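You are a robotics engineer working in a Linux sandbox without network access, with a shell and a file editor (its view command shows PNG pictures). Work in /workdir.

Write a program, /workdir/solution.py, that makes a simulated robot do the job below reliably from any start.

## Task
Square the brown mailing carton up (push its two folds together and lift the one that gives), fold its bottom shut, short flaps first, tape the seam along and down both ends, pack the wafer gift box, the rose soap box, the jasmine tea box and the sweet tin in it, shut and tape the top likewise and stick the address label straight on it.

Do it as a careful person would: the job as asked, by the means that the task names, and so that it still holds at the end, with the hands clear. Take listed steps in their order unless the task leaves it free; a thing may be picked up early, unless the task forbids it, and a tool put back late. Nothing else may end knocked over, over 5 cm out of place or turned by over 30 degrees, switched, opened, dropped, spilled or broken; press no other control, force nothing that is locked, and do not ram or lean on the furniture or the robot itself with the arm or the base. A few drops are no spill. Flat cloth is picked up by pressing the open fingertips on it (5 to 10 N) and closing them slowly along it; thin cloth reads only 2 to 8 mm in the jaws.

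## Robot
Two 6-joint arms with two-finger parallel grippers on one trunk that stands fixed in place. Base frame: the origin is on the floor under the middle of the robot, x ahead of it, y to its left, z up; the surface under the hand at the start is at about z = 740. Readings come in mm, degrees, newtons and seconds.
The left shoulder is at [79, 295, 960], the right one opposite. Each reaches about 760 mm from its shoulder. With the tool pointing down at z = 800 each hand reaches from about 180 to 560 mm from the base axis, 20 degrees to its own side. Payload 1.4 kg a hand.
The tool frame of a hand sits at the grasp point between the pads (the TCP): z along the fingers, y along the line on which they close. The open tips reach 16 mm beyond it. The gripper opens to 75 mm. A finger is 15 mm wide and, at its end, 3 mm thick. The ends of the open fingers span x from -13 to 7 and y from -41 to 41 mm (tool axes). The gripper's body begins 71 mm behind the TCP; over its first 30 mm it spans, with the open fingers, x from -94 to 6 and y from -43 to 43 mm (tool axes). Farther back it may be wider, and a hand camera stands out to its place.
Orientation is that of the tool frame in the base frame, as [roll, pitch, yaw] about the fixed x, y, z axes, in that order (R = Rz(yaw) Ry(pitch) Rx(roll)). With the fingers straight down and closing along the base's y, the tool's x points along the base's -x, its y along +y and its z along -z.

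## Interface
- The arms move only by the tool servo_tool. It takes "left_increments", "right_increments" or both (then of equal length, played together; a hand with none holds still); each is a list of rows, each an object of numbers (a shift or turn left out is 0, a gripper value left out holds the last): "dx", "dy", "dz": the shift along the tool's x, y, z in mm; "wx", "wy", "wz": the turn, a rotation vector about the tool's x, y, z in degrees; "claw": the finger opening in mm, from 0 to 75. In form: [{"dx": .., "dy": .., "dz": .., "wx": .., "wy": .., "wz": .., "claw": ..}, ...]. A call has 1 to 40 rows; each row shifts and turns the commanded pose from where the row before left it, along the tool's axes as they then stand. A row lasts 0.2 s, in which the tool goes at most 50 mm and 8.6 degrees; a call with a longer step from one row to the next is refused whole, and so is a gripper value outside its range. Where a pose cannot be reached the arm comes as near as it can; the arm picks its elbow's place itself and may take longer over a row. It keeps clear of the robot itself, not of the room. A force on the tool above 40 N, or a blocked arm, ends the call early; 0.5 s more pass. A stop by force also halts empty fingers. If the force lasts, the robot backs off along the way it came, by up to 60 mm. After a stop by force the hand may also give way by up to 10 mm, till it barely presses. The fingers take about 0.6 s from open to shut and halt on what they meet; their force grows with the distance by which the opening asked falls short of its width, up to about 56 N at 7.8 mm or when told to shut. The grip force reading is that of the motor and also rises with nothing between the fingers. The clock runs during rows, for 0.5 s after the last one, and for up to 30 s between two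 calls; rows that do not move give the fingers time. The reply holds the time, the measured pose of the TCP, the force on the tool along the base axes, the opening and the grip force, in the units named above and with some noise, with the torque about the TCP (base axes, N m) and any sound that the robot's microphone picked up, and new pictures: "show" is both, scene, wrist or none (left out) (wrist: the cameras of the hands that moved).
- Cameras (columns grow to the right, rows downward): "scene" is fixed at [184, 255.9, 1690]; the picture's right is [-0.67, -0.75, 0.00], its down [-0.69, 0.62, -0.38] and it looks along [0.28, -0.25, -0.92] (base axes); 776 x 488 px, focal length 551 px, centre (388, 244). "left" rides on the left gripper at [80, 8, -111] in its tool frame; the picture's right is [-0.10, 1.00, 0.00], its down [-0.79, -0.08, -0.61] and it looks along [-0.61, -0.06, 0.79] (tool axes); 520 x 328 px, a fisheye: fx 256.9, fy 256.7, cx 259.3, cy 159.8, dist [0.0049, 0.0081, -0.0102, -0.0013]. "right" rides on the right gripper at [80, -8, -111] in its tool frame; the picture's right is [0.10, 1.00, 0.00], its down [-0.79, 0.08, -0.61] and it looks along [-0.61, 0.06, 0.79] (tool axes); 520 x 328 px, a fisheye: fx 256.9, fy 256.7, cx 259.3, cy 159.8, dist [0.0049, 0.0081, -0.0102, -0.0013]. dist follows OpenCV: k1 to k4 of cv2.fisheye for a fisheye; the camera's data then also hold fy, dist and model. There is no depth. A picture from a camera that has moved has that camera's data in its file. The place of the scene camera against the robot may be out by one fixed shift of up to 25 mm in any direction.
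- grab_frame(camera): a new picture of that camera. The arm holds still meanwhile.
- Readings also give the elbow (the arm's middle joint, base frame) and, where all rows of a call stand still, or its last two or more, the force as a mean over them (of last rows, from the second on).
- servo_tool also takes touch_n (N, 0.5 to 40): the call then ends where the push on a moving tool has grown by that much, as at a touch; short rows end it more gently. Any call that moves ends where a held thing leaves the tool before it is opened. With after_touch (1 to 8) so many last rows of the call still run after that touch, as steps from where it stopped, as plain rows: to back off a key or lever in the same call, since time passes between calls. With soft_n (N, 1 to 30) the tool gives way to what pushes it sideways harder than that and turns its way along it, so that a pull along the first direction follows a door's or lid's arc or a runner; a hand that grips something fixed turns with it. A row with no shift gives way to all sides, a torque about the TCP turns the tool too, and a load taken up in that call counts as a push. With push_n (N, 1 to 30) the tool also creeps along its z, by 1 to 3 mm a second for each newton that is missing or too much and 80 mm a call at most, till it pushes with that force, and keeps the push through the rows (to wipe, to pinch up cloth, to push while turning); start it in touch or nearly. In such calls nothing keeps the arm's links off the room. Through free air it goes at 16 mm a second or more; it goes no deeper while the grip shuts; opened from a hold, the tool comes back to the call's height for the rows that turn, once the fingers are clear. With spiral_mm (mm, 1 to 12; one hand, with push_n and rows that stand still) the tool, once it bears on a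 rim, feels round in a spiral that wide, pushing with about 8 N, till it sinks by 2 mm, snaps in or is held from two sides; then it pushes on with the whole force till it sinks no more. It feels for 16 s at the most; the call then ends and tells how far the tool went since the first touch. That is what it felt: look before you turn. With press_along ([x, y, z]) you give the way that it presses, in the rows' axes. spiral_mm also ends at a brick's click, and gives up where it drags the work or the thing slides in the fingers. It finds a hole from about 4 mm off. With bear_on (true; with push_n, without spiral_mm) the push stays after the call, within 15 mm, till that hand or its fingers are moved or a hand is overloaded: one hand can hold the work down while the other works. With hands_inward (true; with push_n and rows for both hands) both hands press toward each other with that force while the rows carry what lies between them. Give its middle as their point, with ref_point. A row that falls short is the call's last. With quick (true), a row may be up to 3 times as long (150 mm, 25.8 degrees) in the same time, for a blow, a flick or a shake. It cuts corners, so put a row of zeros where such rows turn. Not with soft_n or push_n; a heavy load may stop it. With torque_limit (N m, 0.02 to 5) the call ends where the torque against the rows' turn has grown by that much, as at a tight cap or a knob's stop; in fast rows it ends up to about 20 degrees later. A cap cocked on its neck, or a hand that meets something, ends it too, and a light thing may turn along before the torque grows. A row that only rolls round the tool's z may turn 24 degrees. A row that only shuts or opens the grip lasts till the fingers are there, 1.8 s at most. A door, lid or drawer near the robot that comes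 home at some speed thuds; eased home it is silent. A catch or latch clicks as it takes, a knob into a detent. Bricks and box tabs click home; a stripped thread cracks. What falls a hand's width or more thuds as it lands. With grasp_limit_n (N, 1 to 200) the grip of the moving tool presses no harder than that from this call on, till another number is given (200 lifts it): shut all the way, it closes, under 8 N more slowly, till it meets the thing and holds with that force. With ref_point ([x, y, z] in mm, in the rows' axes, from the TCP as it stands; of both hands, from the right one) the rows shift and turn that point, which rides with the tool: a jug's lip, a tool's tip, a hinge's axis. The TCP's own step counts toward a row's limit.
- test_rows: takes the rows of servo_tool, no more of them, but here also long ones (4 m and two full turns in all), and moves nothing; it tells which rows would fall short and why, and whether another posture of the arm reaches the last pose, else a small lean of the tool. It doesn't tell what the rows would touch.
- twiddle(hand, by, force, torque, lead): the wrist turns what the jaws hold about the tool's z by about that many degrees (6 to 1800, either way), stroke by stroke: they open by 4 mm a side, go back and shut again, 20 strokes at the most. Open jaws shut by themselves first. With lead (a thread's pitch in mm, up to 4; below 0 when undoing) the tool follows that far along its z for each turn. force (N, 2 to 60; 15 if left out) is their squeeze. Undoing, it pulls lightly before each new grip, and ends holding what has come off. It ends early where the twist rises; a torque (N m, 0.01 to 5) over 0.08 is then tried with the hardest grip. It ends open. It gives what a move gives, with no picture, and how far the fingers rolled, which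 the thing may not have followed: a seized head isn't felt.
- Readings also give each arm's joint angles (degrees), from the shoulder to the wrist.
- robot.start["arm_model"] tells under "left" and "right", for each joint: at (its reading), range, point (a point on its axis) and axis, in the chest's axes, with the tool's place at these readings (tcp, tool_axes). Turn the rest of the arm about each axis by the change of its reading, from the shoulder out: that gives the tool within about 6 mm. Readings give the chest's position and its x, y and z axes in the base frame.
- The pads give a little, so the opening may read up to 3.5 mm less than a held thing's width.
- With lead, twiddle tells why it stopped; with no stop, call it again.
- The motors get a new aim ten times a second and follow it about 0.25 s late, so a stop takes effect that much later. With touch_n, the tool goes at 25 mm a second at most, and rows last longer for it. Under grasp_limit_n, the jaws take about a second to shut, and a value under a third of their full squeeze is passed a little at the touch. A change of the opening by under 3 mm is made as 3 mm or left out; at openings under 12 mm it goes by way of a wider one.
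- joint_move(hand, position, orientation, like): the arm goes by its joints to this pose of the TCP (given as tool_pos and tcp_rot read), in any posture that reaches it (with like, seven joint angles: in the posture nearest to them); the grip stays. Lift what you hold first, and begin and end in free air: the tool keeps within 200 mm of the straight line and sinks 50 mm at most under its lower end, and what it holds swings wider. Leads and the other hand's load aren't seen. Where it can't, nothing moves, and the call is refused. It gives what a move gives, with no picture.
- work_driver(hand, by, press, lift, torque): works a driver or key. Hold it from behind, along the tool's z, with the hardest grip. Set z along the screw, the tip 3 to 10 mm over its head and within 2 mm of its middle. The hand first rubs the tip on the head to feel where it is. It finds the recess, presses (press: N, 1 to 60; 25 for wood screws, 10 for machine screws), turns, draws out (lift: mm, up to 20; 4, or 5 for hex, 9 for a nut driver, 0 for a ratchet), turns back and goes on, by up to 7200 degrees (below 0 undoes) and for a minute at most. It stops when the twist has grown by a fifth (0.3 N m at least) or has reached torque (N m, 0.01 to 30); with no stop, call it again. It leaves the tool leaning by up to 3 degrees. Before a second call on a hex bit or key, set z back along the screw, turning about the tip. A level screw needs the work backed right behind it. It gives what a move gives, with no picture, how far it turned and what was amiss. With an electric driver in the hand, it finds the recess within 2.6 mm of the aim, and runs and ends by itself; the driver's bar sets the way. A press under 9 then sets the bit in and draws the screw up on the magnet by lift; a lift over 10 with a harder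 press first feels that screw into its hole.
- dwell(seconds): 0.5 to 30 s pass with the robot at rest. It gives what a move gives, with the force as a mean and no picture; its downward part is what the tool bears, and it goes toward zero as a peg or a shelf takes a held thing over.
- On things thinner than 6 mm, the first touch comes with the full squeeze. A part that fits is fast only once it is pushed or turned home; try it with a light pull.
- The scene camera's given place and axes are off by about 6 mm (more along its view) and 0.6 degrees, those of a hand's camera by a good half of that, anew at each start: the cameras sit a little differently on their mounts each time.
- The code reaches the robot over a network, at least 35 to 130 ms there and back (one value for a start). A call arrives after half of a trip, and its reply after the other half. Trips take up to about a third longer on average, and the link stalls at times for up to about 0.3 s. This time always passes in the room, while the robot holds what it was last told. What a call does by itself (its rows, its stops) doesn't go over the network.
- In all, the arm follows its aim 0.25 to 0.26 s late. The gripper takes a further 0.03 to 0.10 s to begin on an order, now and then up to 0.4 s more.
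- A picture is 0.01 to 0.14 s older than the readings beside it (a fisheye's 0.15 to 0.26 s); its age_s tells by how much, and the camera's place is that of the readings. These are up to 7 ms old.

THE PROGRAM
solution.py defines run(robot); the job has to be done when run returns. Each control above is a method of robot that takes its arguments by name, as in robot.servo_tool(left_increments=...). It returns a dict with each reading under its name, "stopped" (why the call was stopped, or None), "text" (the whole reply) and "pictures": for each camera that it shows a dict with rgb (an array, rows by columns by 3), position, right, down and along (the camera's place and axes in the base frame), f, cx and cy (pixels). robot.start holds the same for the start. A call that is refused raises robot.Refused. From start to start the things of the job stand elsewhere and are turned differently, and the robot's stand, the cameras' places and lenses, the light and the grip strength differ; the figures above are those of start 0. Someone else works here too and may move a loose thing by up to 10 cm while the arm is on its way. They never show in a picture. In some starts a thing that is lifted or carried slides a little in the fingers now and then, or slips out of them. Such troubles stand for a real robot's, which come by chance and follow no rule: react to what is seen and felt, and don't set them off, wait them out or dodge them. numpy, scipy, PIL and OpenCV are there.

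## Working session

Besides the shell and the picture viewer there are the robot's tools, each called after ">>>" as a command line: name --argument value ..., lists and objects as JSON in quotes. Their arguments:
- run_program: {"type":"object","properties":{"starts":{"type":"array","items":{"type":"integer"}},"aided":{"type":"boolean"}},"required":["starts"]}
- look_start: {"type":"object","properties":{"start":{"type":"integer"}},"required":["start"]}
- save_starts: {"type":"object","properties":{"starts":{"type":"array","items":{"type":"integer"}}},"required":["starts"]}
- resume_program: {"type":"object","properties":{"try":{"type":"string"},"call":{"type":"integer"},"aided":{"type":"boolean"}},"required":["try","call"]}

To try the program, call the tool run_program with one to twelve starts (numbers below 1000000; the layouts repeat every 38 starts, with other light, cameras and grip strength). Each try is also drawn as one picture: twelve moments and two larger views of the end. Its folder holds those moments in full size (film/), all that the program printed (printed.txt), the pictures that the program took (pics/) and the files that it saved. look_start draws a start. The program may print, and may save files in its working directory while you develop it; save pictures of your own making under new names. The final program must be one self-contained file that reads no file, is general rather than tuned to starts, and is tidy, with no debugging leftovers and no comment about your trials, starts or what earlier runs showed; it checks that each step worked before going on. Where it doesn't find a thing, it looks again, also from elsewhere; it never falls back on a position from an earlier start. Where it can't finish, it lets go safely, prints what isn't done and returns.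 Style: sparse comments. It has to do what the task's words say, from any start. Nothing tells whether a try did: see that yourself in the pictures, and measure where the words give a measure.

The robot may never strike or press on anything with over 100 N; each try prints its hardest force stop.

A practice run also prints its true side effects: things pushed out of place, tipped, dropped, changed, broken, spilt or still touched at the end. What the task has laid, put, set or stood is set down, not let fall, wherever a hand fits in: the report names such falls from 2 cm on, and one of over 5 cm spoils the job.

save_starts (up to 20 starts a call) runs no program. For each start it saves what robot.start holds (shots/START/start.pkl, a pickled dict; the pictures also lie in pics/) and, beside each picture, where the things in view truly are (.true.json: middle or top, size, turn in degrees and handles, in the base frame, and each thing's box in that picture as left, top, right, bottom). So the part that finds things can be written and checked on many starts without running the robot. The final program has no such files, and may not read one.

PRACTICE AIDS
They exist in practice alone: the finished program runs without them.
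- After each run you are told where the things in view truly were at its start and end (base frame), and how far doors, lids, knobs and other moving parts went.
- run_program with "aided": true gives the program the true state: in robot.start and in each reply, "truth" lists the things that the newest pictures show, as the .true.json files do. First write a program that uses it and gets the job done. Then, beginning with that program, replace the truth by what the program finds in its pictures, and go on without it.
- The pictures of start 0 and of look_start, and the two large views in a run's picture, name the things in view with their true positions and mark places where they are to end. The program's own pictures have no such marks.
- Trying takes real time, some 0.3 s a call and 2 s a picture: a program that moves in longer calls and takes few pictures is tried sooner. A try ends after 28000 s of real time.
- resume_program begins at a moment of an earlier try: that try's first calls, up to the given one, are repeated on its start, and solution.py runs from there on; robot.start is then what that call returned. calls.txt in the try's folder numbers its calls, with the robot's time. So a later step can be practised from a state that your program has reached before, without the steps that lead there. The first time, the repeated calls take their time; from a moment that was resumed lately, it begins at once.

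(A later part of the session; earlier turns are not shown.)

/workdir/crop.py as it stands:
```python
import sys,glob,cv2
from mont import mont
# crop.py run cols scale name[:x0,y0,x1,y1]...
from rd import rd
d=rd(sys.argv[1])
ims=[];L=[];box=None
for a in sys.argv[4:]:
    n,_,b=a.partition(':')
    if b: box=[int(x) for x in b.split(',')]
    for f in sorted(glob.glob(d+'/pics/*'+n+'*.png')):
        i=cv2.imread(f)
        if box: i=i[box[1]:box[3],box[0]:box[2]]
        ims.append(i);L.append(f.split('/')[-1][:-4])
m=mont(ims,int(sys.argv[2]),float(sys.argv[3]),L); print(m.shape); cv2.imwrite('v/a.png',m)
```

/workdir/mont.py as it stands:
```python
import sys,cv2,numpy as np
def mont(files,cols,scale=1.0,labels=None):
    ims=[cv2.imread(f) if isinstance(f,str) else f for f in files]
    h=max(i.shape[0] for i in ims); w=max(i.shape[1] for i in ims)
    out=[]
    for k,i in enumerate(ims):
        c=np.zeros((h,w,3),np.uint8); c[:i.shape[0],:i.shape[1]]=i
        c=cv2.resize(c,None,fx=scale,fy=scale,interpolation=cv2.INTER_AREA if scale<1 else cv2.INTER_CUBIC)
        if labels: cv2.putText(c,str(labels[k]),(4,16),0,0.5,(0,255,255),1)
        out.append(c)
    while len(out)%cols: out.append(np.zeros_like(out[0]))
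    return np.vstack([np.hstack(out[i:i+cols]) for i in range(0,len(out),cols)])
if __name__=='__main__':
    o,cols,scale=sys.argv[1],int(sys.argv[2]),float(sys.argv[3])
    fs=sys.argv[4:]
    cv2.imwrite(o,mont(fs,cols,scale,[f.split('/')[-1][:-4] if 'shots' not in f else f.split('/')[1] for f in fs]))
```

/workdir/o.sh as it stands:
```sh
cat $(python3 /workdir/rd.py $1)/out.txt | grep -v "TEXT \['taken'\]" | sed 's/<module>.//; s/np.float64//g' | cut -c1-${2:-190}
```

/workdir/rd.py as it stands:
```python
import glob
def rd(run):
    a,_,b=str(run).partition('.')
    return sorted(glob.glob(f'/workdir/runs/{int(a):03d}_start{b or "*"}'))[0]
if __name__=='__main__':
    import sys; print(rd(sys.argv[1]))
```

```bash
cd /workdir && export OMP_NUM_THREADS=1; (python3 dry.py $(seq 0 18) > /tmp/d1 2>&1 &  python3 dry.py $(seq 19 37) > /tmp/d2 2>&1; wait); cat /tmp/d1 /tmp/d2 | cut -c1-330
```

```text
0 spot [400. -40.] steps 25 |
1 spot [390. -40.] steps 25 |
2 spot [ 370. -120.] steps 25 |  ease left 29: spare 48 at 6 [-63 19 125 -34 61 57]; robot 57 at [ 6 28]; other 999 |  ease right -0: spare -0 at 0 [ 2 -3 103 86 38 -117]; robot 78 at [ 5 33]; other 999 |  ease left 13: spare 35 at 6 [-63 32 128 -51 61 57]; robot 26 at [ 6 21]; other 999 |  ease right -0: spare -0 at 0 [ 2 -2 11
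3 spot [ 360. -220.] steps 2 |  ease left -10: spare -10 at 0 [-43 86 13 80 105 3]; jasmine tea box 5 at [0 5]; other 999 |  ease right -31: spare 11 at 1 [-83 14 163 20 66 -40]; robot -61 at [1 1]; other 999 | Trouble: no room or reach to get at the folds |
4 spot [420. -50.] steps 25 |
5 spot [420. -50.] steps 25 | DRY out of reach right -1.2 16 | DRY out of reach right -1.2 17 | DRY out of reach right -1.2 18 |
6 spot [420. -50.] steps 25 |  ease left 11: spare 19 at 0 [-10 68 52 58 111 -1]; feeder 23 at [0 6]; other 999 |  ease right -0: spare 38 at 2 [ 3 34 86 49 53 15]; gun -0 at [ 0 17]; other 999 |
7 spot [400. -80.] steps 25 |
8 spot [470.  10.] steps 2 |  ease left -5: spare 49 at 2 [-14 47 99 31 127 -3]; feeder -9 at [0 8]; other 999 |  ease right 10: spare 41 at 0 [ 2 26 133 14 68 15]; robot 21 at [ 0 24]; other 999 | Trouble: no room or reach to get at the folds |
9 spot [410. -60.] steps 25 |  ease left 21: spare 33 at 1 [-38 62 64 43 109 -26]; robot 42 at [ 2 33]; other 999 |  ease right -1: spare 23 at 2 [-31 20 108 64 54 -22]; gun -2 at [ 1 17]; other 999 |
10 spot [420. -50.] steps 25 |  ease left 3: spare 52 at 2 [-22 48 99 18 125 -24]; feeder 7 at [0 8]; other 999 |  ease right 0: spare 35 at 2 [ -1 24 102 52 52 1]; gun 0 at [ 0 17]; other 999 |
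11 spot [420. -50.] steps 2 |  ease left -10: spare 36 at 2 [-13 30 137 -15 118 -46]; feeder -20 at [0 7]; other 999 |  ease right 8: spare 8 at 0 [ 9 73 40 72 68 -18]; robot 32 at [ 0 33]; other 999 | Trouble: no room or reach to get at the folds |
12 spot [ 460. -100.] steps 2 |  ease left -81: spare -31 at 1 [-27 88 13 74 119 -6]; feeder -14 at [0 8]; other 999 |  ease right 13: spare 37 at 2 [-19 22 105 50 52 2]; gun 26 at [ 0 19]; other 999 | Trouble: no room or reach to get at the folds |
13 spot [390. -20.] steps 25 |  ease left 22: spare 36 at 1 [-27 60 67 48 111 -8]; robot 43 at [ 2 33]; other 999 |  ease right -0: spare 42 at 1 [-16 26 131 21 74 2]; gun -0 at [ 0 17]; other 999 |  ease left -1: spare 25 at 1 [-71 -3 149 -26 91 55]; robot -3 at [ 1 12]; other 999 |
14 spot [420. -50.] steps 25 |
15 spot [450. -30.] steps 15 | DRY out of reach right -1.2 17 | DRY out of reach right -1.2 18 |  ease right -5: spare -5 at 3 [26 69 35 91 70 85]; table 19 at [5 0]; other 336 | Trouble: no room or reach to reach into the carton |
16 spot [400. -70.] steps 25 |
17 spot [450. -10.] steps 15 | DRY out of reach right -1.2 16 | DRY out of reach right -1.2 17 |  ease right -66: spare -16 at 3 [ 29 80 13 102 70 85]; table 19 at [5 0]; other 317 | Trouble: no room or reach to reach into the carton |
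18 spot [460. -50.] steps 9 | Trouble: the carton will not turn |
19 spot [420. -50.] steps 14 |  ease left -1: spare 32 at 1 [-24 46 67 55 89 -4]; carton -2 at [ 0 16]; other 999 |  ease right -139: spare -89 at 1 [35 80 13 97 73 53]; carton -31 at [ 0 21]; other 999 |  ease right -10: spare -10 at 1 [ 54 78 13 81 109 -106]; feeder -19 at [ 0 17]; other 999 | Trouble: no room or reach to set 
20 spot [ 340. -200.] steps 2 |  ease left 5: spare 10 at 1 [-45 71 44 59 105 -17]; feeder 10 at [0 8]; other 999 |  ease right -8: spare 25 at 2 [-48 2 130 61 54 -25]; gun -16 at [ 0 15]; other 999 | Trouble: no room or reach to get at the folds |
21 spot [420. -60.] steps 25 |  ease left -1: spare 40 at 1 [-29 58 70 47 105 -15]; feeder -1 at [0 8]; other 999 |  ease right 0: spare 38 at 2 [-14 13 117 48 52 0]; gun 0 at [ 1 17]; other 999 |
22 spot [410. -50.] steps 25 |
23 spot [420. -80.] steps 14 |  ease left 6: spare 6 at 1 [-26 62 38 69 88 -6]; table 19 at [0 0]; other 999 |  ease right -147: spare -97 at 1 [30 80 13 98 74 49]; carton -25 at [ 1 20]; other 999 |  ease right -13: spare -8 at 1 [ 48 78 13 80 108 -112]; feeder -27 at [ 0 17]; other 999 | Trouble: no room or reach to set the wa
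24 spot [420. -60.] steps 25 |
25 spot [410. -80.] steps 2 |  ease left -65: spare -15 at 0 [-30 86 13 80 105 2]; robot 14 at [ 2 33]; other 999 |  ease right -19: spare 27 at 0 [-27 17 146 14 74 5]; robot -39 at [ 0 24]; other 999 | Trouble: no room or reach to get at the folds |
26 spot [360. -30.] steps 2 |  ease left 11: spare 54 at 2 [-36 39 119 -7 116 -50]; feeder 22 at [0 9]; other 999 |  ease right -8: spare 20 at 2 [-10 26 99 67 54 -22]; gun -16 at [ 0 15]; other 999 | Trouble: no room or reach to get at the folds |
27 spot [390. -60.] steps 25 |  ease left 29: spare 59 at 2 [-37 48 101 3 117 -47]; robot 57 at [ 2 33]; other 999 |  ease right -2: spare 16 at 2 [-16 31 91 71 54 -24]; gun -4 at [ 0 17]; other 999 |
28 spot [420. -50.] steps 25 |  ease left -1: spare 53 at 2 [-29 38 121 -11 112 -58]; feeder -3 at [0 9]; other 999 |  ease right 10: spare 10 at 0 [ -4 72 43 74 70 -28]; sweet tin 32 at [ 0 17]; other 999 |
29 spot [420. -50.] steps 25 |
30 spot [410. -50.] steps 2 |  ease left -68: spare -18 at 2 [-33 89 13 84 127 12]; robot 14 at [ 2 33]; other 999 |  ease right -19: spare 7 at 0 [-23 2 167 4 74 19]; robot -39 at [ 0 24]; other 999 | Trouble: no room or reach to get at the folds |
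31 spot [420. -50.] steps 25 |
32 spot [420. -60.] steps 2 |  ease left -4: spare 50 at 2 [-11 48 97 24 127 -14]; feeder -9 at [0 8]; other 999 |  ease right 26: spare 37 at 2 [ 9 33 89 50 52 11]; gun 51 at [ 0 18]; other 999 | Trouble: no room or reach to get at the folds |
33 spot [450. -50.] steps 16 |  ease right -8: spare -8 at 3 [ 40 69 34 94 107 -79]; table 27 at [ 5 10]; other 304 | Trouble: no room or reach to reach into the carton |
34 spot [410. -60.] steps 3 |  ease left -5: spare 19 at 1 [-81 -10 154 -21 67 40]; robot -10 at [ 1 11]; other 999 | Trouble: no room or reach to stand the carton up |
35 spot [420. -50.] steps 25 |
36 spot [420. -50.] steps 25 |  ease left 4: spare 54 at 2 [-28 44 106 8 122 -34]; feeder 9 at [0 8]; other 999 |  ease right -2: spare 28 at 2 [ -6 25 101 58 52 -8]; gun -3 at [ 0 15]; other 999 |
37 spot [410. -90.] steps 25 |  ease left -3: spare 25 at 1 [-79 5 148 -40 70 41]; robot -5 at [ 1 12]; other 999 |
```

>>> run_program --starts '[35,0,14]' --aided true

```text
start 35: the program ran to its end; ended at 688 s after 347 calls; force stops 1, the hardest at 40 N; side effects: parcel front top is still touched; jasmine tea box was let fall 4 cm into its place; picture: runs/050_start35/film.png
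truly, at the start (base frame, mm): wafer gift box middle [528.0, 251.0, 757.0], turned 78.0 degrees; brown mailing carton inside top [383.0, 0.0, 818.0], turned -94.0 degrees; rose soap box middle [658.0, -63.0, 755.0], turned 145.0 degrees; jasmine tea box middle [656.0, 37.0, 759.0], turned -59.0 degrees; sweet tin middle [623.0, -199.0, 757.0], turned 97.0 degrees; address label middle [377.0, 256.0, 815.0], turned -94.0 degrees; brown mailing carton back bottom flap middle [328.0, -146.0, 751.0], turned to 0.0 degrees (shut 90.0, open 0.0); brown mailing carton back wall middle [416.0, -153.0, 751.0], turned to 178.0 degrees (shut 90.0, open 0.0); brown mailing carton front bottom flap middle [339.0, 3.0, 742.0], turned to 0.0 degrees (shut 90.0, open 0.0); brown mailing carton left bottom flap middle [345.0, 33.0, 748.0], turned to 0.0 degrees (shut 90.0, open 0.0); brown mailing carton left wall middle [430.0, 27.0, 748.0], turned to 2.0 degrees (shut 90.0, open 0.0); label feeder middle [403.0, 254.0, 777.0], turned -94.0 degrees; brown mailing carton back top flap middle [505.0, -160.0, 751.0], turned to 0.0 degrees (shut 90.0, open 0.0); brown mailing carton front top flap middle [516.0, -10.0, 742.0], turned to 0.0 degrees (shut 90.0, open 0.0); brown mailing carton left top flap middle [515.0, 20.0, 748.0], turned to 0.0 degrees (shut 90.0, open 0.0); red tape gun middle [411.0, -414.0, 769.0], turned 6.0 degrees
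truly, at the end (base frame, mm): brown mailing carton middle [356.0, -77.0, 792.0], turned 114.0 degrees; jasmine tea box middle [445.0, -90.0, 766.0], turned -68.0 degrees; sweet tin middle [488.0, -66.0, 773.0], turned -65.0 degrees; address label middle [377.0, 256.0, 815.0], turned -94.0 degrees; brown mailing carton front top flap middle [357.0, -77.0, 881.0], turned to 0.4 degrees (shut 90.0, open 0.0); brown mailing carton back top flap middle [496.0, -14.0, 881.0], turned to 0.4 degrees (shut 90.0, open 0.0); brown mailing carton right top flap middle [397.0, 19.0, 851.0], turned to 72.0 degrees (shut 90.0, open 0.0); brown mailing carton left top flap middle [455.0, -109.0, 851.0], turned to 72.4 degrees (shut 90.0, open 0.0); brown mailing carton left wall middle [470.0, -143.0, 792.0], turned to 89.9 degrees (shut 90.0, open 0.0); brown mailing carton back wall middle [496.0, -14.0, 792.0], turned to 90.1 degrees (shut 90.0, open 0.0); brown mailing carton front bottom flap middle [391.0, -61.0, 742.0], turned to 90.1 degrees (shut 90.0, open 0.0); brown mailing carton right wall middle [382.0, 52.0, 792.0], turned to 89.9 degrees (shut 90.0, open 0.0); brown mailing carton left bottom flap middle [455.0, -108.0, 745.0], turned to 89.8 degrees (shut 90.0, open 0.0); brown mailing carton right bottom flap middle [398.0, 17.0, 745.0], turned to 89.8 degrees (shut 90.0, open 0.0); label feeder middle [403.0, 254.0, 777.0], turned -94.0 degrees; red tape gun middle [417.0, -432.0, 769.0], turned 37.0 degrees
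truly, parts that move: brown mailing carton back bottom flap turns from 90 (shut) to 0 (open) degrees: 0 at the start, -26.7 to 90.3 on the way, 90.1 at the end; brown mailing carton back wall turns from 90 (shut) to 0 (open) degrees: 178 at the start, 45 to 178 on the way, 90.1 at the end; brown mailing carton front bottom flap turns from 90 (shut) to 0 (open) degrees: 0 at the start, 0 to 90.3 on the way, 90.1 at the end; brown mailing carton left bottom flap turns from 90 (shut) to 0 (open) degrees: 0 at the start, 0 to 145 on the way, 89.8 at the end; brown mailing carton left wall turns from 90 (shut) to 0 (open) degrees: 2 at the start, 2 to 135 on the way, 89.9 at the end; brown mailing carton back top flap turns from 90 (shut) to 0 (open) degrees: 0 at the start, -16.8 to 9.8 on the way, 0.4 at the end; brown mailing carton front top flap turns from 90 (shut) to 0 (open) degrees: 0 at the start, -0.1 to 9.3 on the way, 0.4 at the end; brown mailing carton left top flap turns from 90 (shut) to 0 (open) degrees: 0 at the start, 0 to 121.1 on the way, 72.4 at the end

start 0: the program ran to its end; ended at 531 s after 287 calls; force stops 0; side effects: parcel front top is still touched; picture: runs/050_start0/film.png
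truly, at the start (base frame, mm): wafer gift box middle [612.0, 263.0, 757.0], turned 159.0 degrees; brown mailing carton inside top [342.0, 15.0, 818.0], turned -107.0 degrees; rose soap box middle [601.0, -78.0, 755.0], turned -165.0 degrees; jasmine tea box middle [581.0, 135.0, 759.0], turned 31.0 degrees; sweet tin middle [616.0, 22.0, 757.0], turned 54.0 degrees; address label middle [376.0, 350.0, 815.0], turned -86.0 degrees; brown mailing carton back wall middle [340.0, -141.0, 751.0], turned to 178.0 degrees (shut 90.0, open 0.0); brown mailing carton back bottom flap middle [255.0, -115.0, 751.0], turned to 0.0 degrees (shut 90.0, open 0.0); label feeder middle [402.0, 352.0, 777.0], turned -86.0 degrees; brown mailing carton back top flap middle [425.0, -167.0, 751.0], turned to 0.0 degrees (shut 90.0, open 0.0); brown mailing carton front bottom flap middle [300.0, 28.0, 742.0], turned to 0.0 degrees (shut 90.0, open 0.0); brown mailing carton left wall middle [394.0, 31.0, 748.0], turned to 2.0 degrees (shut 90.0, open 0.0); brown mailing carton left bottom flap middle [312.0, 56.0, 748.0], turned to 0.0 degrees (shut 90.0, open 0.0); brown mailing carton front top flap middle [470.0, -24.0, 742.0], turned to 0.0 degrees (shut 90.0, open 0.0); brown mailing carton left top flap middle [475.0, 6.0, 748.0], turned to 0.0 degrees (shut 90.0, open 0.0); red tape gun middle [500.0, -383.0, 769.0], turned 11.0 degrees
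truly, at the end (base frame, mm): brown mailing carton middle [344.0, -86.0, 792.0], turned 125.0 degrees; wafer gift box middle [409.0, 15.0, 764.0], turned 125.0 degrees; brown mailing carton inside top [406.0, -41.0, 748.0], turned 125.0 degrees; rose soap box middle [364.0, -10.0, 773.0], turned -53.0 degrees; jasmine tea box middle [372.0, 176.0, 759.0], turned 1.0 degrees; sweet tin middle [616.0, 22.0, 757.0], turned 54.0 degrees; address label middle [376.0, 350.0, 815.0], turned -86.0 degrees; brown mailing carton front top flap middle [345.0, -85.0, 881.0], turned to 2.0 degrees (shut 90.0, open 0.0); brown mailing carton left top flap middle [467.0, -128.0, 877.0], turned to 1.1 degrees (shut 90.0, open 0.0); brown mailing carton right top flap middle [345.0, 46.0, 877.0], turned to 0.2 degrees (shut 90.0, open 0.0); brown mailing carton front bottom flap middle [375.0, -64.0, 742.0], turned to 90.2 degrees (shut 90.0, open 0.0); brown mailing carton left wall middle [468.0, -128.0, 792.0], turned to 89.6 degrees (shut 90.0, open 0.0); brown mailing carton right wall middle [345.0, 46.0, 792.0], turned to 89.6 degrees (shut 90.0, open 0.0); brown mailing carton back top flap middle [471.0, 5.0, 881.0], turned to -4.0 degrees (shut 90.0, open 0.0); brown mailing carton left bottom flap middle [446.0, -97.0, 746.0], turned to 89.9 degrees (shut 90.0, open 0.0); brown mailing carton right bottom flap middle [367.0, 15.0, 746.0], turned to 89.9 degrees (shut 90.0, open 0.0)
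truly, parts that move: brown mailing carton back wall turns from 90 (shut) to 0 (open) degrees: 178 at the start, 45 to 178 on the way, 90.4 at the end; brown mailing carton back bottom flap turns from 90 (shut) to 0 (open) degrees: 0 at the start, -30.8 to 90.3 on the way, 90.2 at the end; brown mailing carton back top flap turns from 90 (shut) to 0 (open) degrees: 0 at the start, -17.1 to 1.3 on the way, -4 at the end; brown mailing carton front bottom flap turns from 90 (shut) to 0 (open) degrees: 0 at the start, 0 to 90.3 on the way, 90.2 at the end; brown mailing carton left wall turns from 90 (shut) to 0 (open) degrees: 2 at the start, 2 to 135 on the way, 89.6 at the end; brown mailing carton left bottom flap turns from 90 (shut) to 0 (open) degrees: 0 at the start, -0.7 to 144.4 on the way, 89.9 at the end; brown mailing carton front top flap turns from 90 (shut) to 0 (open) degrees: 0 at the start, 0 to 2.4 on the way, 2 at the end; brown mailing carton left top flap turns from 90 (shut) to 0 (open) degrees: 0 at the start, 0 to 5.6 on the way, 1.1 at the end

start 14: the program ran to its end; ended at 684 s after 347 calls; force stops 0; side effects: pc gun is still touched; pc soap is still touched; parcel right top is still touched; sweet tin was let fall 4 cm into its place; picture: runs/050_start14/film.png
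truly, at the start (base frame, mm): wafer gift box middle [444.0, 327.0, 757.0], turned -89.0 degrees; brown mailing carton inside top [392.0, 16.0, 818.0], turned -103.0 degrees; rose soap box middle [619.0, 59.0, 755.0], turned 72.0 degrees; jasmine tea box middle [620.0, 340.0, 759.0], turned 113.0 degrees; sweet tin middle [690.0, -77.0, 757.0], turned -126.0 degrees; address label middle [292.0, 357.0, 815.0], turned -72.0 degrees; brown mailing carton back bottom flap middle [316.0, -120.0, 751.0], turned to 0.0 degrees (shut 90.0, open 0.0); label feeder middle [317.0, 365.0, 777.0], turned -72.0 degrees; brown mailing carton back wall middle [402.0, -140.0, 751.0], turned to 178.0 degrees (shut 90.0, open 0.0); brown mailing carton front bottom flap middle [349.0, 26.0, 742.0], turned to 0.0 degrees (shut 90.0, open 0.0); brown mailing carton left bottom flap middle [360.0, 55.0, 748.0], turned to 0.0 degrees (shut 90.0, open 0.0); brown mailing carton left wall middle [443.0, 36.0, 748.0], turned to 2.0 degrees (shut 90.0, open 0.0); brown mailing carton back top flap middle [489.0, -160.0, 751.0], turned to 0.0 degrees (shut 90.0, open 0.0); brown mailing carton front top flap middle [522.0, -14.0, 742.0], turned to 0.0 degrees (shut 90.0, open 0.0); brown mailing carton left top flap middle [525.0, 16.0, 748.0], turned to 0.0 degrees (shut 90.0, open 0.0); red tape gun middle [588.0, -256.0, 769.0], turned 6.0 degrees
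truly, at the end (base frame, mm): brown mailing carton middle [340.0, -19.0, 792.0], turned 110.0 degrees; wafer gift box middle [437.0, 54.0, 764.0], turned 107.0 degrees; sweet tin middle [472.0, -26.0, 765.0], turned 134.0 degrees; address label middle [292.0, 357.0, 815.0], turned -72.0 degrees; brown mailing carton right top flap middle [389.0, 72.0, 829.0], turned to 105.1 degrees (shut 90.0, open 0.0); brown mailing carton front bottom flap middle [376.0, -6.0, 742.0], turned to 90.0 degrees (shut 90.0, open 0.0); brown mailing carton front top flap middle [339.0, -19.0, 881.0], turned to -1.5 degrees (shut 90.0, open 0.0); red tape gun middle [504.0, -270.0, 1085.0], turned 102.0 degrees; brown mailing carton left top flap middle [437.0, -59.0, 845.0], turned to 80.6 degrees (shut 90.0, open 0.0); brown mailing carton right wall middle [377.0, 107.0, 792.0], turned to 90.9 degrees (shut 90.0, open 0.0); brown mailing carton back bottom flap middle [450.0, 18.0, 742.0], turned to 90.0 degrees (shut 90.0, open 0.0); brown mailing carton back wall middle [486.0, 30.0, 792.0], turned to 89.1 degrees (shut 90.0, open 0.0); brown mailing carton left wall middle [449.0, -95.0, 792.0], turned to 90.9 degrees (shut 90.0, open 0.0); brown mailing carton back top flap middle [485.0, 30.0, 881.0], turned to 1.8 degrees (shut 90.0, open 0.0); label feeder middle [317.0, 365.0, 777.0], turned -72.0 degrees; carton leaflet middle [818.0, 101.0, 873.0], turned -79.0 degrees
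truly, parts that move: brown mailing carton back bottom flap turns from 90 (shut) to 0 (open) degrees: 0 at the start, -15.8 to 90.3 on the way, 90 at the end; brown mailing carton back wall turns from 90 (shut) to 0 (open) degrees: 178 at the start, 45 to 178 on the way, 89.1 at the end; brown mailing carton front bottom flap turns from 90 (shut) to 0 (open) degrees: 0 at the start, 0 to 90.3 on the way, 90 at the end; brown mailing carton left bottom flap turns from 90 (shut) to 0 (open) degrees: 0 at the start, -0.1 to 145.1 on the way, 89.7 at the end; brown mailing carton left wall turns from 90 (shut) to 0 (open) degrees: 2 at the start, 2 to 135 on the way, 90.9 at the end; brown mailing carton back top flap turns from 90 (shut) to 0 (open) degrees: 0 at the start, -17 to 13.4 on the way, 1.8 at the end; brown mailing carton front top flap turns from 90 (shut) to 0 (open) degrees: 0 at the start, -4.5 to 8.4 on the way, -1.5 at the end; brown mailing carton left top flap turns from 90 (shut) to 0 (open) degrees: 0 at the start, -0.1 to 134.3 on the way, 80.6 at the end
```

```bash
cd /workdir
./o.sh 50.35 | sed -n '/=== 13/,$p' | grep -v "park/\|pick/travel\|settle" | sed 's/^    T.*c inside/    T/' | uniq | cut -c1-210 | head -120
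```

```text
=== 13 ready_gun [] done at call 179
    T [421 -51 748] 122.0 ; rose soa [658 -63 755] 145.0 0; jasmine  [656  37 759] -59.0 0; sweet ti [ 623
   carton [(1008, 0.85, 152)]
   chose reach into the carton 11.4 8 (1, 0.0s)
   wafer gift box [(108, 0.96, 46)]
   chose fetch the wafer gift box 5.6 ((0 0 0) 10 left 0) (3, 0.0s)
   chose set the wafer gift box down 4.6 T(340,140,740,-19) (3294, 1.7s)
    T [421 -51 748] 122.0 ; rose soa [658 -63 755] 145.0 0; jasmine  [656  37 759] -59.0 0; sweet ti [ 62
   wafer gift box [(84, 0.97, 49)]
#187 take_good/pick l t 386.9 [526 243 821] e [-3 -3  5] F [-0.7 -0.2 -0.1] op 75.0
#190 pick/grip l t 392.0 [525 244 771] e [-2 -3  2] F [ 0.4 -0.2  0.1] op 49.6
#191 take_good/pick l t 393.5 [525 243 831] e [-4 -3 -4] F [-4.8  1.4 -1.6] op 49.6
#192 put/travel l t 398.2 [334 135 836] e [-1 -6  1] F [-0.5  1.2 -1.2] op 49.6
#194 bring_near/put l t 400.9 [335 134 774] e [ 0 -7  1] F [-0.2  0.1 -0.5] op 49.6
#195 put/grip l t 401.9 [335 134 774] e [-1 -8  1] F [-0.8 -0.4  1.2] op 74.5
#196 bring_near/put l t 403.2 [335 137 847] e [-1 -5 -2] F [-1.  -0.4 -3.1] op 74.5
    T [422 -55 748] 123.0 ; rose soa [658 -63 755] 145.0 0; jasmine  [656  37 759] -59.0 0; sweet
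   wafer gift box [(40, 0.82, 47)]
#201 take_good/pick r t 414.9 [328 145 816] e [ 1  6 -1] F [ 0.1 -1.  -0.4] op 74.5
#204 pick/grip r t 420.1 [327 147 776] e [1 8 6] F [0.3 0.3 0.5] op 49.3
#205 take_good/pick r t 421.8 [328 146 834] e [ 1  7 -1] F [-1.6 -5.9 -0.4] op 49.3
#206 pack/travel r t 429.7 [413 -26 979] e [0 7 0] F [-3.  -1.7 -1.4] op 49.3
#207 steps/pack r t 432.5 [424  -4 829] e [0 5 1] F [-1.1  0.4  0.3] op 49.3
#208 steps/pack r t 434.2 [425   1 792] e [3 7 4] F [ 2.8  1.  -0.7] op 49.3
   at [26.8 36.1 53.1] for [25.  37.4 48.5]
    T btf=-3 bw=91 fbf=90 ftf=1 lbf=90 lw=88 rbf=90 rtf=0 rw=88 wafer gi [424   6 777] 122.0 15; rose soa [658 -63 755] 145.0 0; jasmine  [656  37 759] -59.0 0; sweet ti [ 623 -199  757] 97.
    T bbf=90 btf=-3 bw=91 fbf=90 ftf=1 lbf=90 lw=88 rbf=90 rtf=0 rw=88 wafer gi [424   6 777] 122.0 15; rose soa [658 -63 755] 145.0 0; jasmine  [656  37 759] -59.0 0; sweet ti [ 623 -199  7
#211 pack/grip r t 435.8 [424   2 792] e [2 8 4] F [-1.1 -0.7  1.8] op 57.4
#212 steps/pack r t 438.7 [412 -26 974] e [-1  7 -6] F [-1.6 -0.2 -0.5] op 57.4
=== 14 pack ['wafer gift box'] done at call 212
    T [423 -55 748] 124.0 ; rose soa [658 -63 755] 145.0 0; jasmine  [656  37 759] -59.0 0; sweet ti [ 62
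   carton [(1020, 0.85, 150)]
   chose reach into the carton 6.4 8 (1, 0.0s)
   rose soap box [(88, 0.99, 88)]
   chose fetch the rose soap box 3.4 ((0 10 -24) 50 left 0) (575, 0.2s)
   chose set the rose soap box down 7.7 T(340,-210,740,-40) (1583, 0.9s)
    T [423 -55 748] 124.0 ; rose soa [658 -63 755] 145.0 0; jasmine  [656  37 759] -59.0 0; sweet ti [ 
   rose soap box [(43, 0.88, 40)]
#220 take_good/pick l t 449.9 [641 -64 779] e [-20   0 -26] F [-4.2  3.3  4.2] op 74.5
#224 pick/grip l t 454.3 [649 -68 775] e [-28   7  13] F [-2.8  3.5  9.9] op 74.5
#225 take_good/pick l t 455.8 [628 -55 783] e [-32   9 -56] F [-2.2  2.2  0.3] op 74.5
   chose fetch the rose soap box 2.9 ((-18.0 10 -24) 50 left 0) (639, 0.2s)
   chose set the rose soap box down 7.2 T(340,-210,740,-40) (1601, 0.8s)
    T [423 -55 748] 124.0 ; rose soa [657 -64 755] 145.0 0; jasmine  [649  46 759] -65.0 0; sweet ti [ 
   rose soap box [(42, 0.82, 41)]
#229 take_good/pick l t 459.5 [635 -59 807] e [-5 -7  1] F [ 2.3 -1.6 -0.2] op 74.5
#233 pick/grip l t 465.3 [637 -60 772] e [ -3 -10  10] F [ 0.2 -0.2  0.1] op 57.1
#234 take_good/pick l t 466.8 [637 -59 827] e [-3 -8  4] F [-1.1  0.3 -1.6] op 51.8
#235 put/travel l t 472.9 [ 308 -204  841] e [ -8 -14  17] F [-0.7  1.2  0. ] op 51.8
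#239 bring_near/put l t 477.7 [ 307 -207  787] e [ -4 -28  41] F [-0.2  2.1  5.7] op 51.8
#240 put/grip l t 478.8 [ 304 -201  772] e [ -6 -22  25] F [-0.8  1.2  3.4] op 74.8
#241 bring_near/put l t 480.2 [ 307 -201  848] e [ -9 -11   9] F [ 0.   1.8 -0.4] op 75.0
    T [423 -55 748] 124.0 ; rose soa [ 340 -212  755] 140.0 0; jasmine  [649  46 759] -65.0
   rose soap box [(32, 1.0, 56)]
#246 take_good/pick r t 493.7 [ 325 -199  813] e [-2  9  1] F [ 0.5 -0.4  1.7] op 75.0
#248 pick/grip r t 498.1 [ 325 -201  769] e [-2  7 -2] F [-0.   0.1  0.1] op 51.8
#249 take_good/pick r t 499.5 [ 324 -204  828] e [-4  4 -3] F [-1.3 -0.5 -2.9] op 51.8
#250 pack/travel r t 508.4 [412 -29 975] e [-2  8 -1] F [-2.1 -1.  -1.9] op 51.8
#251 steps/pack r t 511.3 [390 -29 829] e [ 8 11  5] F [ 2.9  1.8 -1.2] op 51.8
#252 steps/pack r t 512.9 [407 -18 815] e [27 19 30] F [-1.2 -1.1  2.8] op 51.8
  TEXT ['the right forearm leant on something, up to 10 N']
   at [ 3.9 33.3 76.4] for [-26.1  38.3  44.6]
    T bbf=90 btf=-7 bw=91 fbf=90 ftf=1 lbf=90 lw=88 rbf=90 rtf=0 rw=88 wafer gi [429   8 765] 123.0 2; rose soa [400  -6 803] -57.0 6; jasmine  [649  46 759] -65.0 0; sweet ti [ 623 -199  75
#255 pack/grip r t 514.6 [408 -18 815] e [28 20 30] F [ 0.5 -0.9  4.6] op 59.1
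  TEXT ['the right forearm leant on something, up to 12 N']
#256 steps/pack r t 517.5 [413 -29 969] e [-2  7 -6] F [-0.4  0.4 -0.7] op 58.8
  TEXT ['the right forearm leant on something, up to 11 N']
=== 15 pack ['rose soap box'] done at call 256
    T fbf=90 ftf=1 lbf=89 ltf=1 lw=88 rtf=0 rw=88 wafer gi [428   8 764] 123.0 0; rose soa [384 -18 773] -52.0 90; jasmine  [649  46 759] -65.0 0; sweet ti [ 623 -199  757] 97.0 0;
   carton [(1037, 0.87, 149)]
   chose reach into the carton 2.7 8 (3, 0.0s)
   jasmine tea box [(56, 0.95, 38)]
   chose fetch the jasmine tea box 10.6 ((0 0 0) 50 left 0) (15, 0.0s)
   chose set the jasmine tea box down 8.0 T(340,-210,740,-40) (2141, 1.3s)
    T bbf=90 btf=-4 bw=91 lbf=89 ltf=1 lw=88 rbf=89 rtf=0 wafer gi [428   8 764] 123.0 0; rose soa [384 -18 773] -52.0 90; jasmine  [649  46 759] -65.0 0; sweet ti [ 623 -199  757] 97.0 0;
    T [424 -54 748] 124.0 ; rose soa [384 -18 773] -52.0 90; jasmine  [649  46 759] -65.0 0; sweet ti [ 
   jasmine tea box [(45, 0.79, 36)]
#264 take_good/pick l t 527.4 [645  48 825] e [-1 -6 11] F [-1.3  0.5  0.8] op 75.0
#267 pick/grip l t 532.5 [645  48 775] e [-1 -7  7] F [-0.8  0.1  0.2] op 49.3
#268 take_good/pick l t 534.0 [646  48 837] e [ 0 -7  5] F [-0.9  0.5 -2.1] op 49.3
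#269 put/travel l t 540.2 [ 326 -220  854] e [ -4 -19  22] F [ 1.8 -3.3 -1.4] op 49.3
#272 bring_near/put l t 543.9 [ 318 -214  784] e [ -8 -16  18] F [-0.5  0.8  1.6] op 49.3
#273 put/grip l t 545.0 [ 318 -213  783] e [ -8 -16  18] F [-0.5  1.3  0.6] op 75.0
#274 bring_near/put l t 546.2 [ 322 -213  856] e [ -8 -12   9] F [ 0.   0.  -0.5] op 75.0
    T [424 -54 748] 124.0 ; rose soa [384 -18 773] -52.0 90; jasmine  [ 335 -205  759] -39.
   jasmine tea box [(19, 0.5, 44), (15, 0.31, 43), (4, 0.02, 36), (9, 0.08, 28), (5, 0.04, 31), (4, 0.02, 36), (18, 0.32, 30)]
#279 take_good/pick r t 559.0 [ 319 -191  822] e [-1  7  2] F [-0.5 -1.5  0.9] op 75.0
#282 pick/grip r t 564.1 [ 318 -191  776] e [-4  8 -1] F [-0.5 -0.1  0.2] op 49.6
#283 take_good/pick r t 565.6 [ 317 -192  836] e [-3  6 -3] F [ 1.7 -0.5 -2.8] op 49.6
#284 pack/travel r t 570.5 [434 -66 989] e [-1  4  6] F [-2.8 -4.  -2.2] op 49.6
#285 steps/pack r t 573.3 [424 -86 837] e [ 2 11  5] F [-1.4 -1.  -0.6] op 49.6
#286 steps/pack r t 575.2 [440 -74 821] e [16 26 29] F [-0.5  0.4  2. ] op 49.6
  TEXT ['the right forearm leant on something, up to 9 N']
   at [  0.6 -31.3  80.6] for [-24.  -38.3  52.4]
    T [424 -54 750] 124.0 ; jasmine  [451 -92 804] -58.0 7; sweet ti [ 623 -199  757] 97.0 0;
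    T [424 -54 750] 124.0 ; rose soa [385 -17 775] -52.0 89; jasmine  [451 -92 804] -58.0 
#289 pack/grip r t 576.3 [441 -73 820] e [17 27 27] F [-0.7 -0.6  2.8] op 56.6
  TEXT ['the right forearm leant on something, up to 9 N']
#290 steps/pack r t 579.2 [434 -65 979] e [-2  5 -5] F [-3.4 -4.2 -1.6] op 56.6
  TEXT ['the right forearm leant on something, up to 9 N']
=== 16 pack ['jasmine tea box'] done at call 290
    T [424 -54 748] 124.0 ; rose soa [384 -18 773] -52.0 90; jasmine  [451 -91 766] -57.0 0; sweet ti [ 6
    T fbf=90 ftf=1 lbf=89 ltf=1 lw=88 rtf=0 rw=88 wafer gi [428   8 764] 123.0 0; rose soa [384 -18 773] -52.0 90; jasmine  [451 -91 766] -57.0 0; sweet ti [ 623 -199  757] 97.0 0;
   carton [(1016, 0.85, 138)]
   chose reach into the carton 10.0 8 (1, 0.0s)
   sweet tin [(83, 1.01, 118)]
   chose fetch the sweet tin 9.7 ((0 0 0) 30 right 0) (25, 0.0s)
   chose set the sweet tin down 7.6 T(620,-210,740,40) (3, 0.0s)
    T bbf=90 btf=-5 bw=91 fbf=90 ftf=1 lbf=89 ltf=1 lw=88 wafer gi [428   8 764] 123.0 0; rose soa [384 -18 773] -52.0 90; jasmine  [451 -91 766] -57.0 0; sweet ti [ 623 -199  757] 97.0 0;
   sweet tin [(52, 0.9, 71)]
#298 take_good/pick r t 588.3 [ 616 -196  820] e [2 7 5] F [0.1 0.3 0.5] op 74.5
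#301 pick/grip r t 593.3 [ 616 -195  773] e [1 8 4] F [ 0.2 -0.1  0.4] op 51.0
#302 take_good/pick r t 594.8 [ 615 -196  832] e [0 7 0] F [ 6.3  2.1 -2.6] op 51.0
#303 put/travel r t 596.8 [ 613 -208  838] e [0 8 5] F [-5.9  0.  -1.1] op 51.0
#306 bring_near/put r t 600.5 [ 611 -209  771] e [-1  8  6] F [ 0.4 -0.3  2.2] op 51.0
#307 put/grip r t 601.6 [ 612 -210  769] e [-1  7  4] F [-2.4 -0.   0.7] op 75.0
#308 bring_near/put r t 602.8 [ 611 -209  844] e [-2  7 -4] F [-5.  -0.5 -0.7] op 75.0
    T bbf=90 btf=-5 bw=91 fbf=90 ftf=1 lbf=89 ltf=1 lw=88 wafer gi [428   8 764] 123.0 0; rose soa [384 -18 773] -52.0 90; jasmine  [451 -91 766] -57.0 0; sweet ti [ 616 -206  757] 134.0 0;
   sweet tin [(45, 0.82, 50)]
#312 take_good/pick r t 609.3 [ 617 -210  821] e [0 6 3] F [-5.   1.3 -0.6] op 75.0
```

```bash
cd /workdir
ls runs/050_start35/pics/*png | xargs -n1 basename | tr '\n' ' ' | tail -c 900; echo; ./o.sh 50.14 | sed -n '/=== 13/,$p' | grep "   at \|TEXT\|===\|Trouble\|chose" | cut -c1-150;  ./o.sh 50.0 | sed -n '/=== 13/,$p' | grep "   at \|TEXT\|===\|Trouble\|chose" | cut -c1-150; ./o.sh 50.35 | sed -n '/=== 16/,$p' | grep "   at \|TEXT\|===\|Trouble" | cut -c1-150
```

```text
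.png 131_scene.png 132_left.png 133_right.png 139_scene.png 143_scene.png 144_left.png 145_right.png 150_scene.png 154_scene.png 155_left.png 156_right.png 158_scene.png 159_right.png 174_scene.png 187_scene.png 188_left.png 189_right.png 194_scene.png 198_scene.png 199_left.png 200_right.png 210_scene.png 211_left.png 212_right.png 214_scene.png 215_left.png 229_scene.png 230_right.png 239_scene.png 240_right.png 244_scene.png 245_left.png 246_right.png 248_scene.png 249_left.png 257_scene.png 258_left.png 275_scene.png 276_right.png 284_scene.png 285_right.png 289_scene.png 290_left.png 291_right.png 293_scene.png 294_left.png 309_scene.png 310_right.png 319_scene.png 320_right.png 324_scene.png 325_left.png 326_right.png 328_scene.png 329_right.png 342_scene.png 343_right.png 352_scene.png 353_right.png 357_scene.png 358_left.png 359_right.png 371_scene.png 372_left.png 373_right.png 
=== 13 ready_gun [] done at call 179
   chose reach into the carton 11.3 8 (1, 0.0s)
   chose fetch the wafer gift box 1.6 ((0 0 0) 30 left 0) (7, 0.0s)
   chose set the wafer gift box down 6.6 T(340,140,740,-19) (1638, 1.7s)
   at [27.7 33.5 50.3] for [25.  37.4 48.5]
=== 14 pack ['wafer gift box'] done at call 210
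   chose reach into the carton 7.6 8 (1, 0.0s)
   chose fetch the rose soap box 4.3 ((0 10 12) 50 left 180) (176, 0.1s)
   chose set the rose soap box down 9.3 T(375,-245,740,140) (2186, 1.8s)
  TEXT ['the right forearm leant on something, up to 6 N']
  TEXT ['the right forearm leant on something, up to 8 N']
   at [-0.  33.6 77.1] for [-26.1  38.3  44.6]
  TEXT ['the right forearm leant on something, up to 10 N']
  TEXT ['the right forearm leant on something, up to 9 N']
=== 15 pack ['rose soap box'] done at call 243
   chose reach into the carton 1.1 8 (3, 0.0s)
   chose fetch the jasmine tea box 4.0 ((0 0 0) 50 left 0) (15, 0.0s)
   chose set the jasmine tea box down 6.6 T(340,-210,740,-40) (2753, 2.2s)
  TEXT ['the right forearm leant on something, up to 7 N']
  TEXT ['the right forearm leant on something, up to 8 N']
   at [  0.1 -33.9  78.4] for [-24.  -38.3  52.4]
  TEXT ['the right forearm leant on something, up to 9 N']
  TEXT ['the right forearm leant on something, up to 8 N']
=== 16 pack ['jasmine tea box'] done at call 275
   chose reach into the carton 7.1 8 (1, 0.0s)
   chose fetch the sweet tin 3.1 ((-4.0 -10 0) 42 right 30) (530, 0.1s)
   chose set the sweet tin down 6.7 T(480,-210,740,40) (561, 0.4s)
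   at [ 43.7 -42.   77.9] for [ 24.8 -43.5  49.3]
=== 17 pack ['sweet tin'] done at call 308
   chose fold the short flaps 15.6 10 (1, 0.0s)
=== 18 fold_short ['top'] done at call 321
   chose fold the long flaps 10.0 0 (1, 0.0s)
=== 19 fold_long ['top'] done at call 334
    raise Trouble("the tape did not take")
<run_path>.Trouble: the tape did not take
=== end at call 347
=== 13 ready_gun [] done at call 179
   chose reach into the carton 11.4 8 (1, 0.0s)
   chose fetch the wafer gift box 3.0 ((0 0 0) 30 left 0) (7, 0.0s)
   chose set the wafer gift box down 6.5 T(340,-210,740,-40) (2303, 1.9s)
   chose fetch the wafer gift box 3.0 ((0 0 0) 30 left 0) (7, 0.0s)
   chose set the wafer gift box down 6.5 T(340,-210,740,-40) (2303, 1.9s)
   chose fetch the wafer gift box 8.9 ((0 0 0) 42 left 0) (11, 0.0s)
   chose set the wafer gift box down 6.5 T(340,-210,740,-40) (2321, 1.7s)
   at [27.7 38.2 51.5] for [25.  37.4 48.5]
=== 14 pack ['wafer gift box'] done at call 225
   chose reach into the carton 9.4 8 (1, 0.0s)
   chose fetch the rose soap box 4.2 ((0 10 12) 30 right 0) (165, 0.1s)
   chose set the rose soap box down 7.0 T(410,-245,740,59) (904, 0.6s)
  TEXT ['the right forearm leant on something, up to 5 N']
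  TEXT ['the right forearm leant on something, up to 10 N']
   at [ 5.2 35.6 73.9] for [-26.1  38.3  44.6]
  TEXT ['the right forearm leant on something, up to 10 N']
  TEXT ['the right forearm leant on something, up to 10 N']
=== 15 pack ['rose soap box'] done at call 258
   chose reach into the carton 6.7 8 (1, 0.0s)
   chose fetch the jasmine tea box 5.4 ((0 -10 0) 10 left 0) (51, 0.0s)
   chose set the jasmine tea box down 6.2 T(375,175,740,0) (1099, 0.9s)
  TEXT ['right hand out of reach, approached as far as the arm can: row 18 (row 18: joint 6 at its end (1 is at the shoulder); short by 16.0 mm and 4.
    raise Trouble(reply["stopped"] or "a pose was out of reach")
<run_path>.Trouble: a pose was out of reach
=== end at call 287
=== 16 pack ['jasmine tea box'] done at call 290
   at [ 31.6 -41.1  81.5] for [ 24.8 -43.5  49.3]
=== 17 pack ['sweet tin'] done at call 323
=== 18 fold_short ['top'] done at call 336
  TEXT ['stopped in row 2 (right hand): the force on the tool passed its limit at 40 N (the readings are from after the stop); the commanded pose is n
    raise Trouble(reply["stopped"] or "a pose was out of reach")
<run_path>.Trouble: stopped in row 2 (right hand): the force on the tool passed its limit at 40 N (the readings are from after the stop); the commande
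=== end at call 347
```

```bash
cd /workdir && python3 crop.py 50.35 3 1.1 239_scene:280,60,640,380 284_scene 319_scene 240_right:80,0,440,320 285_right 320_right
```

```text
(704, 1188, 3)
```

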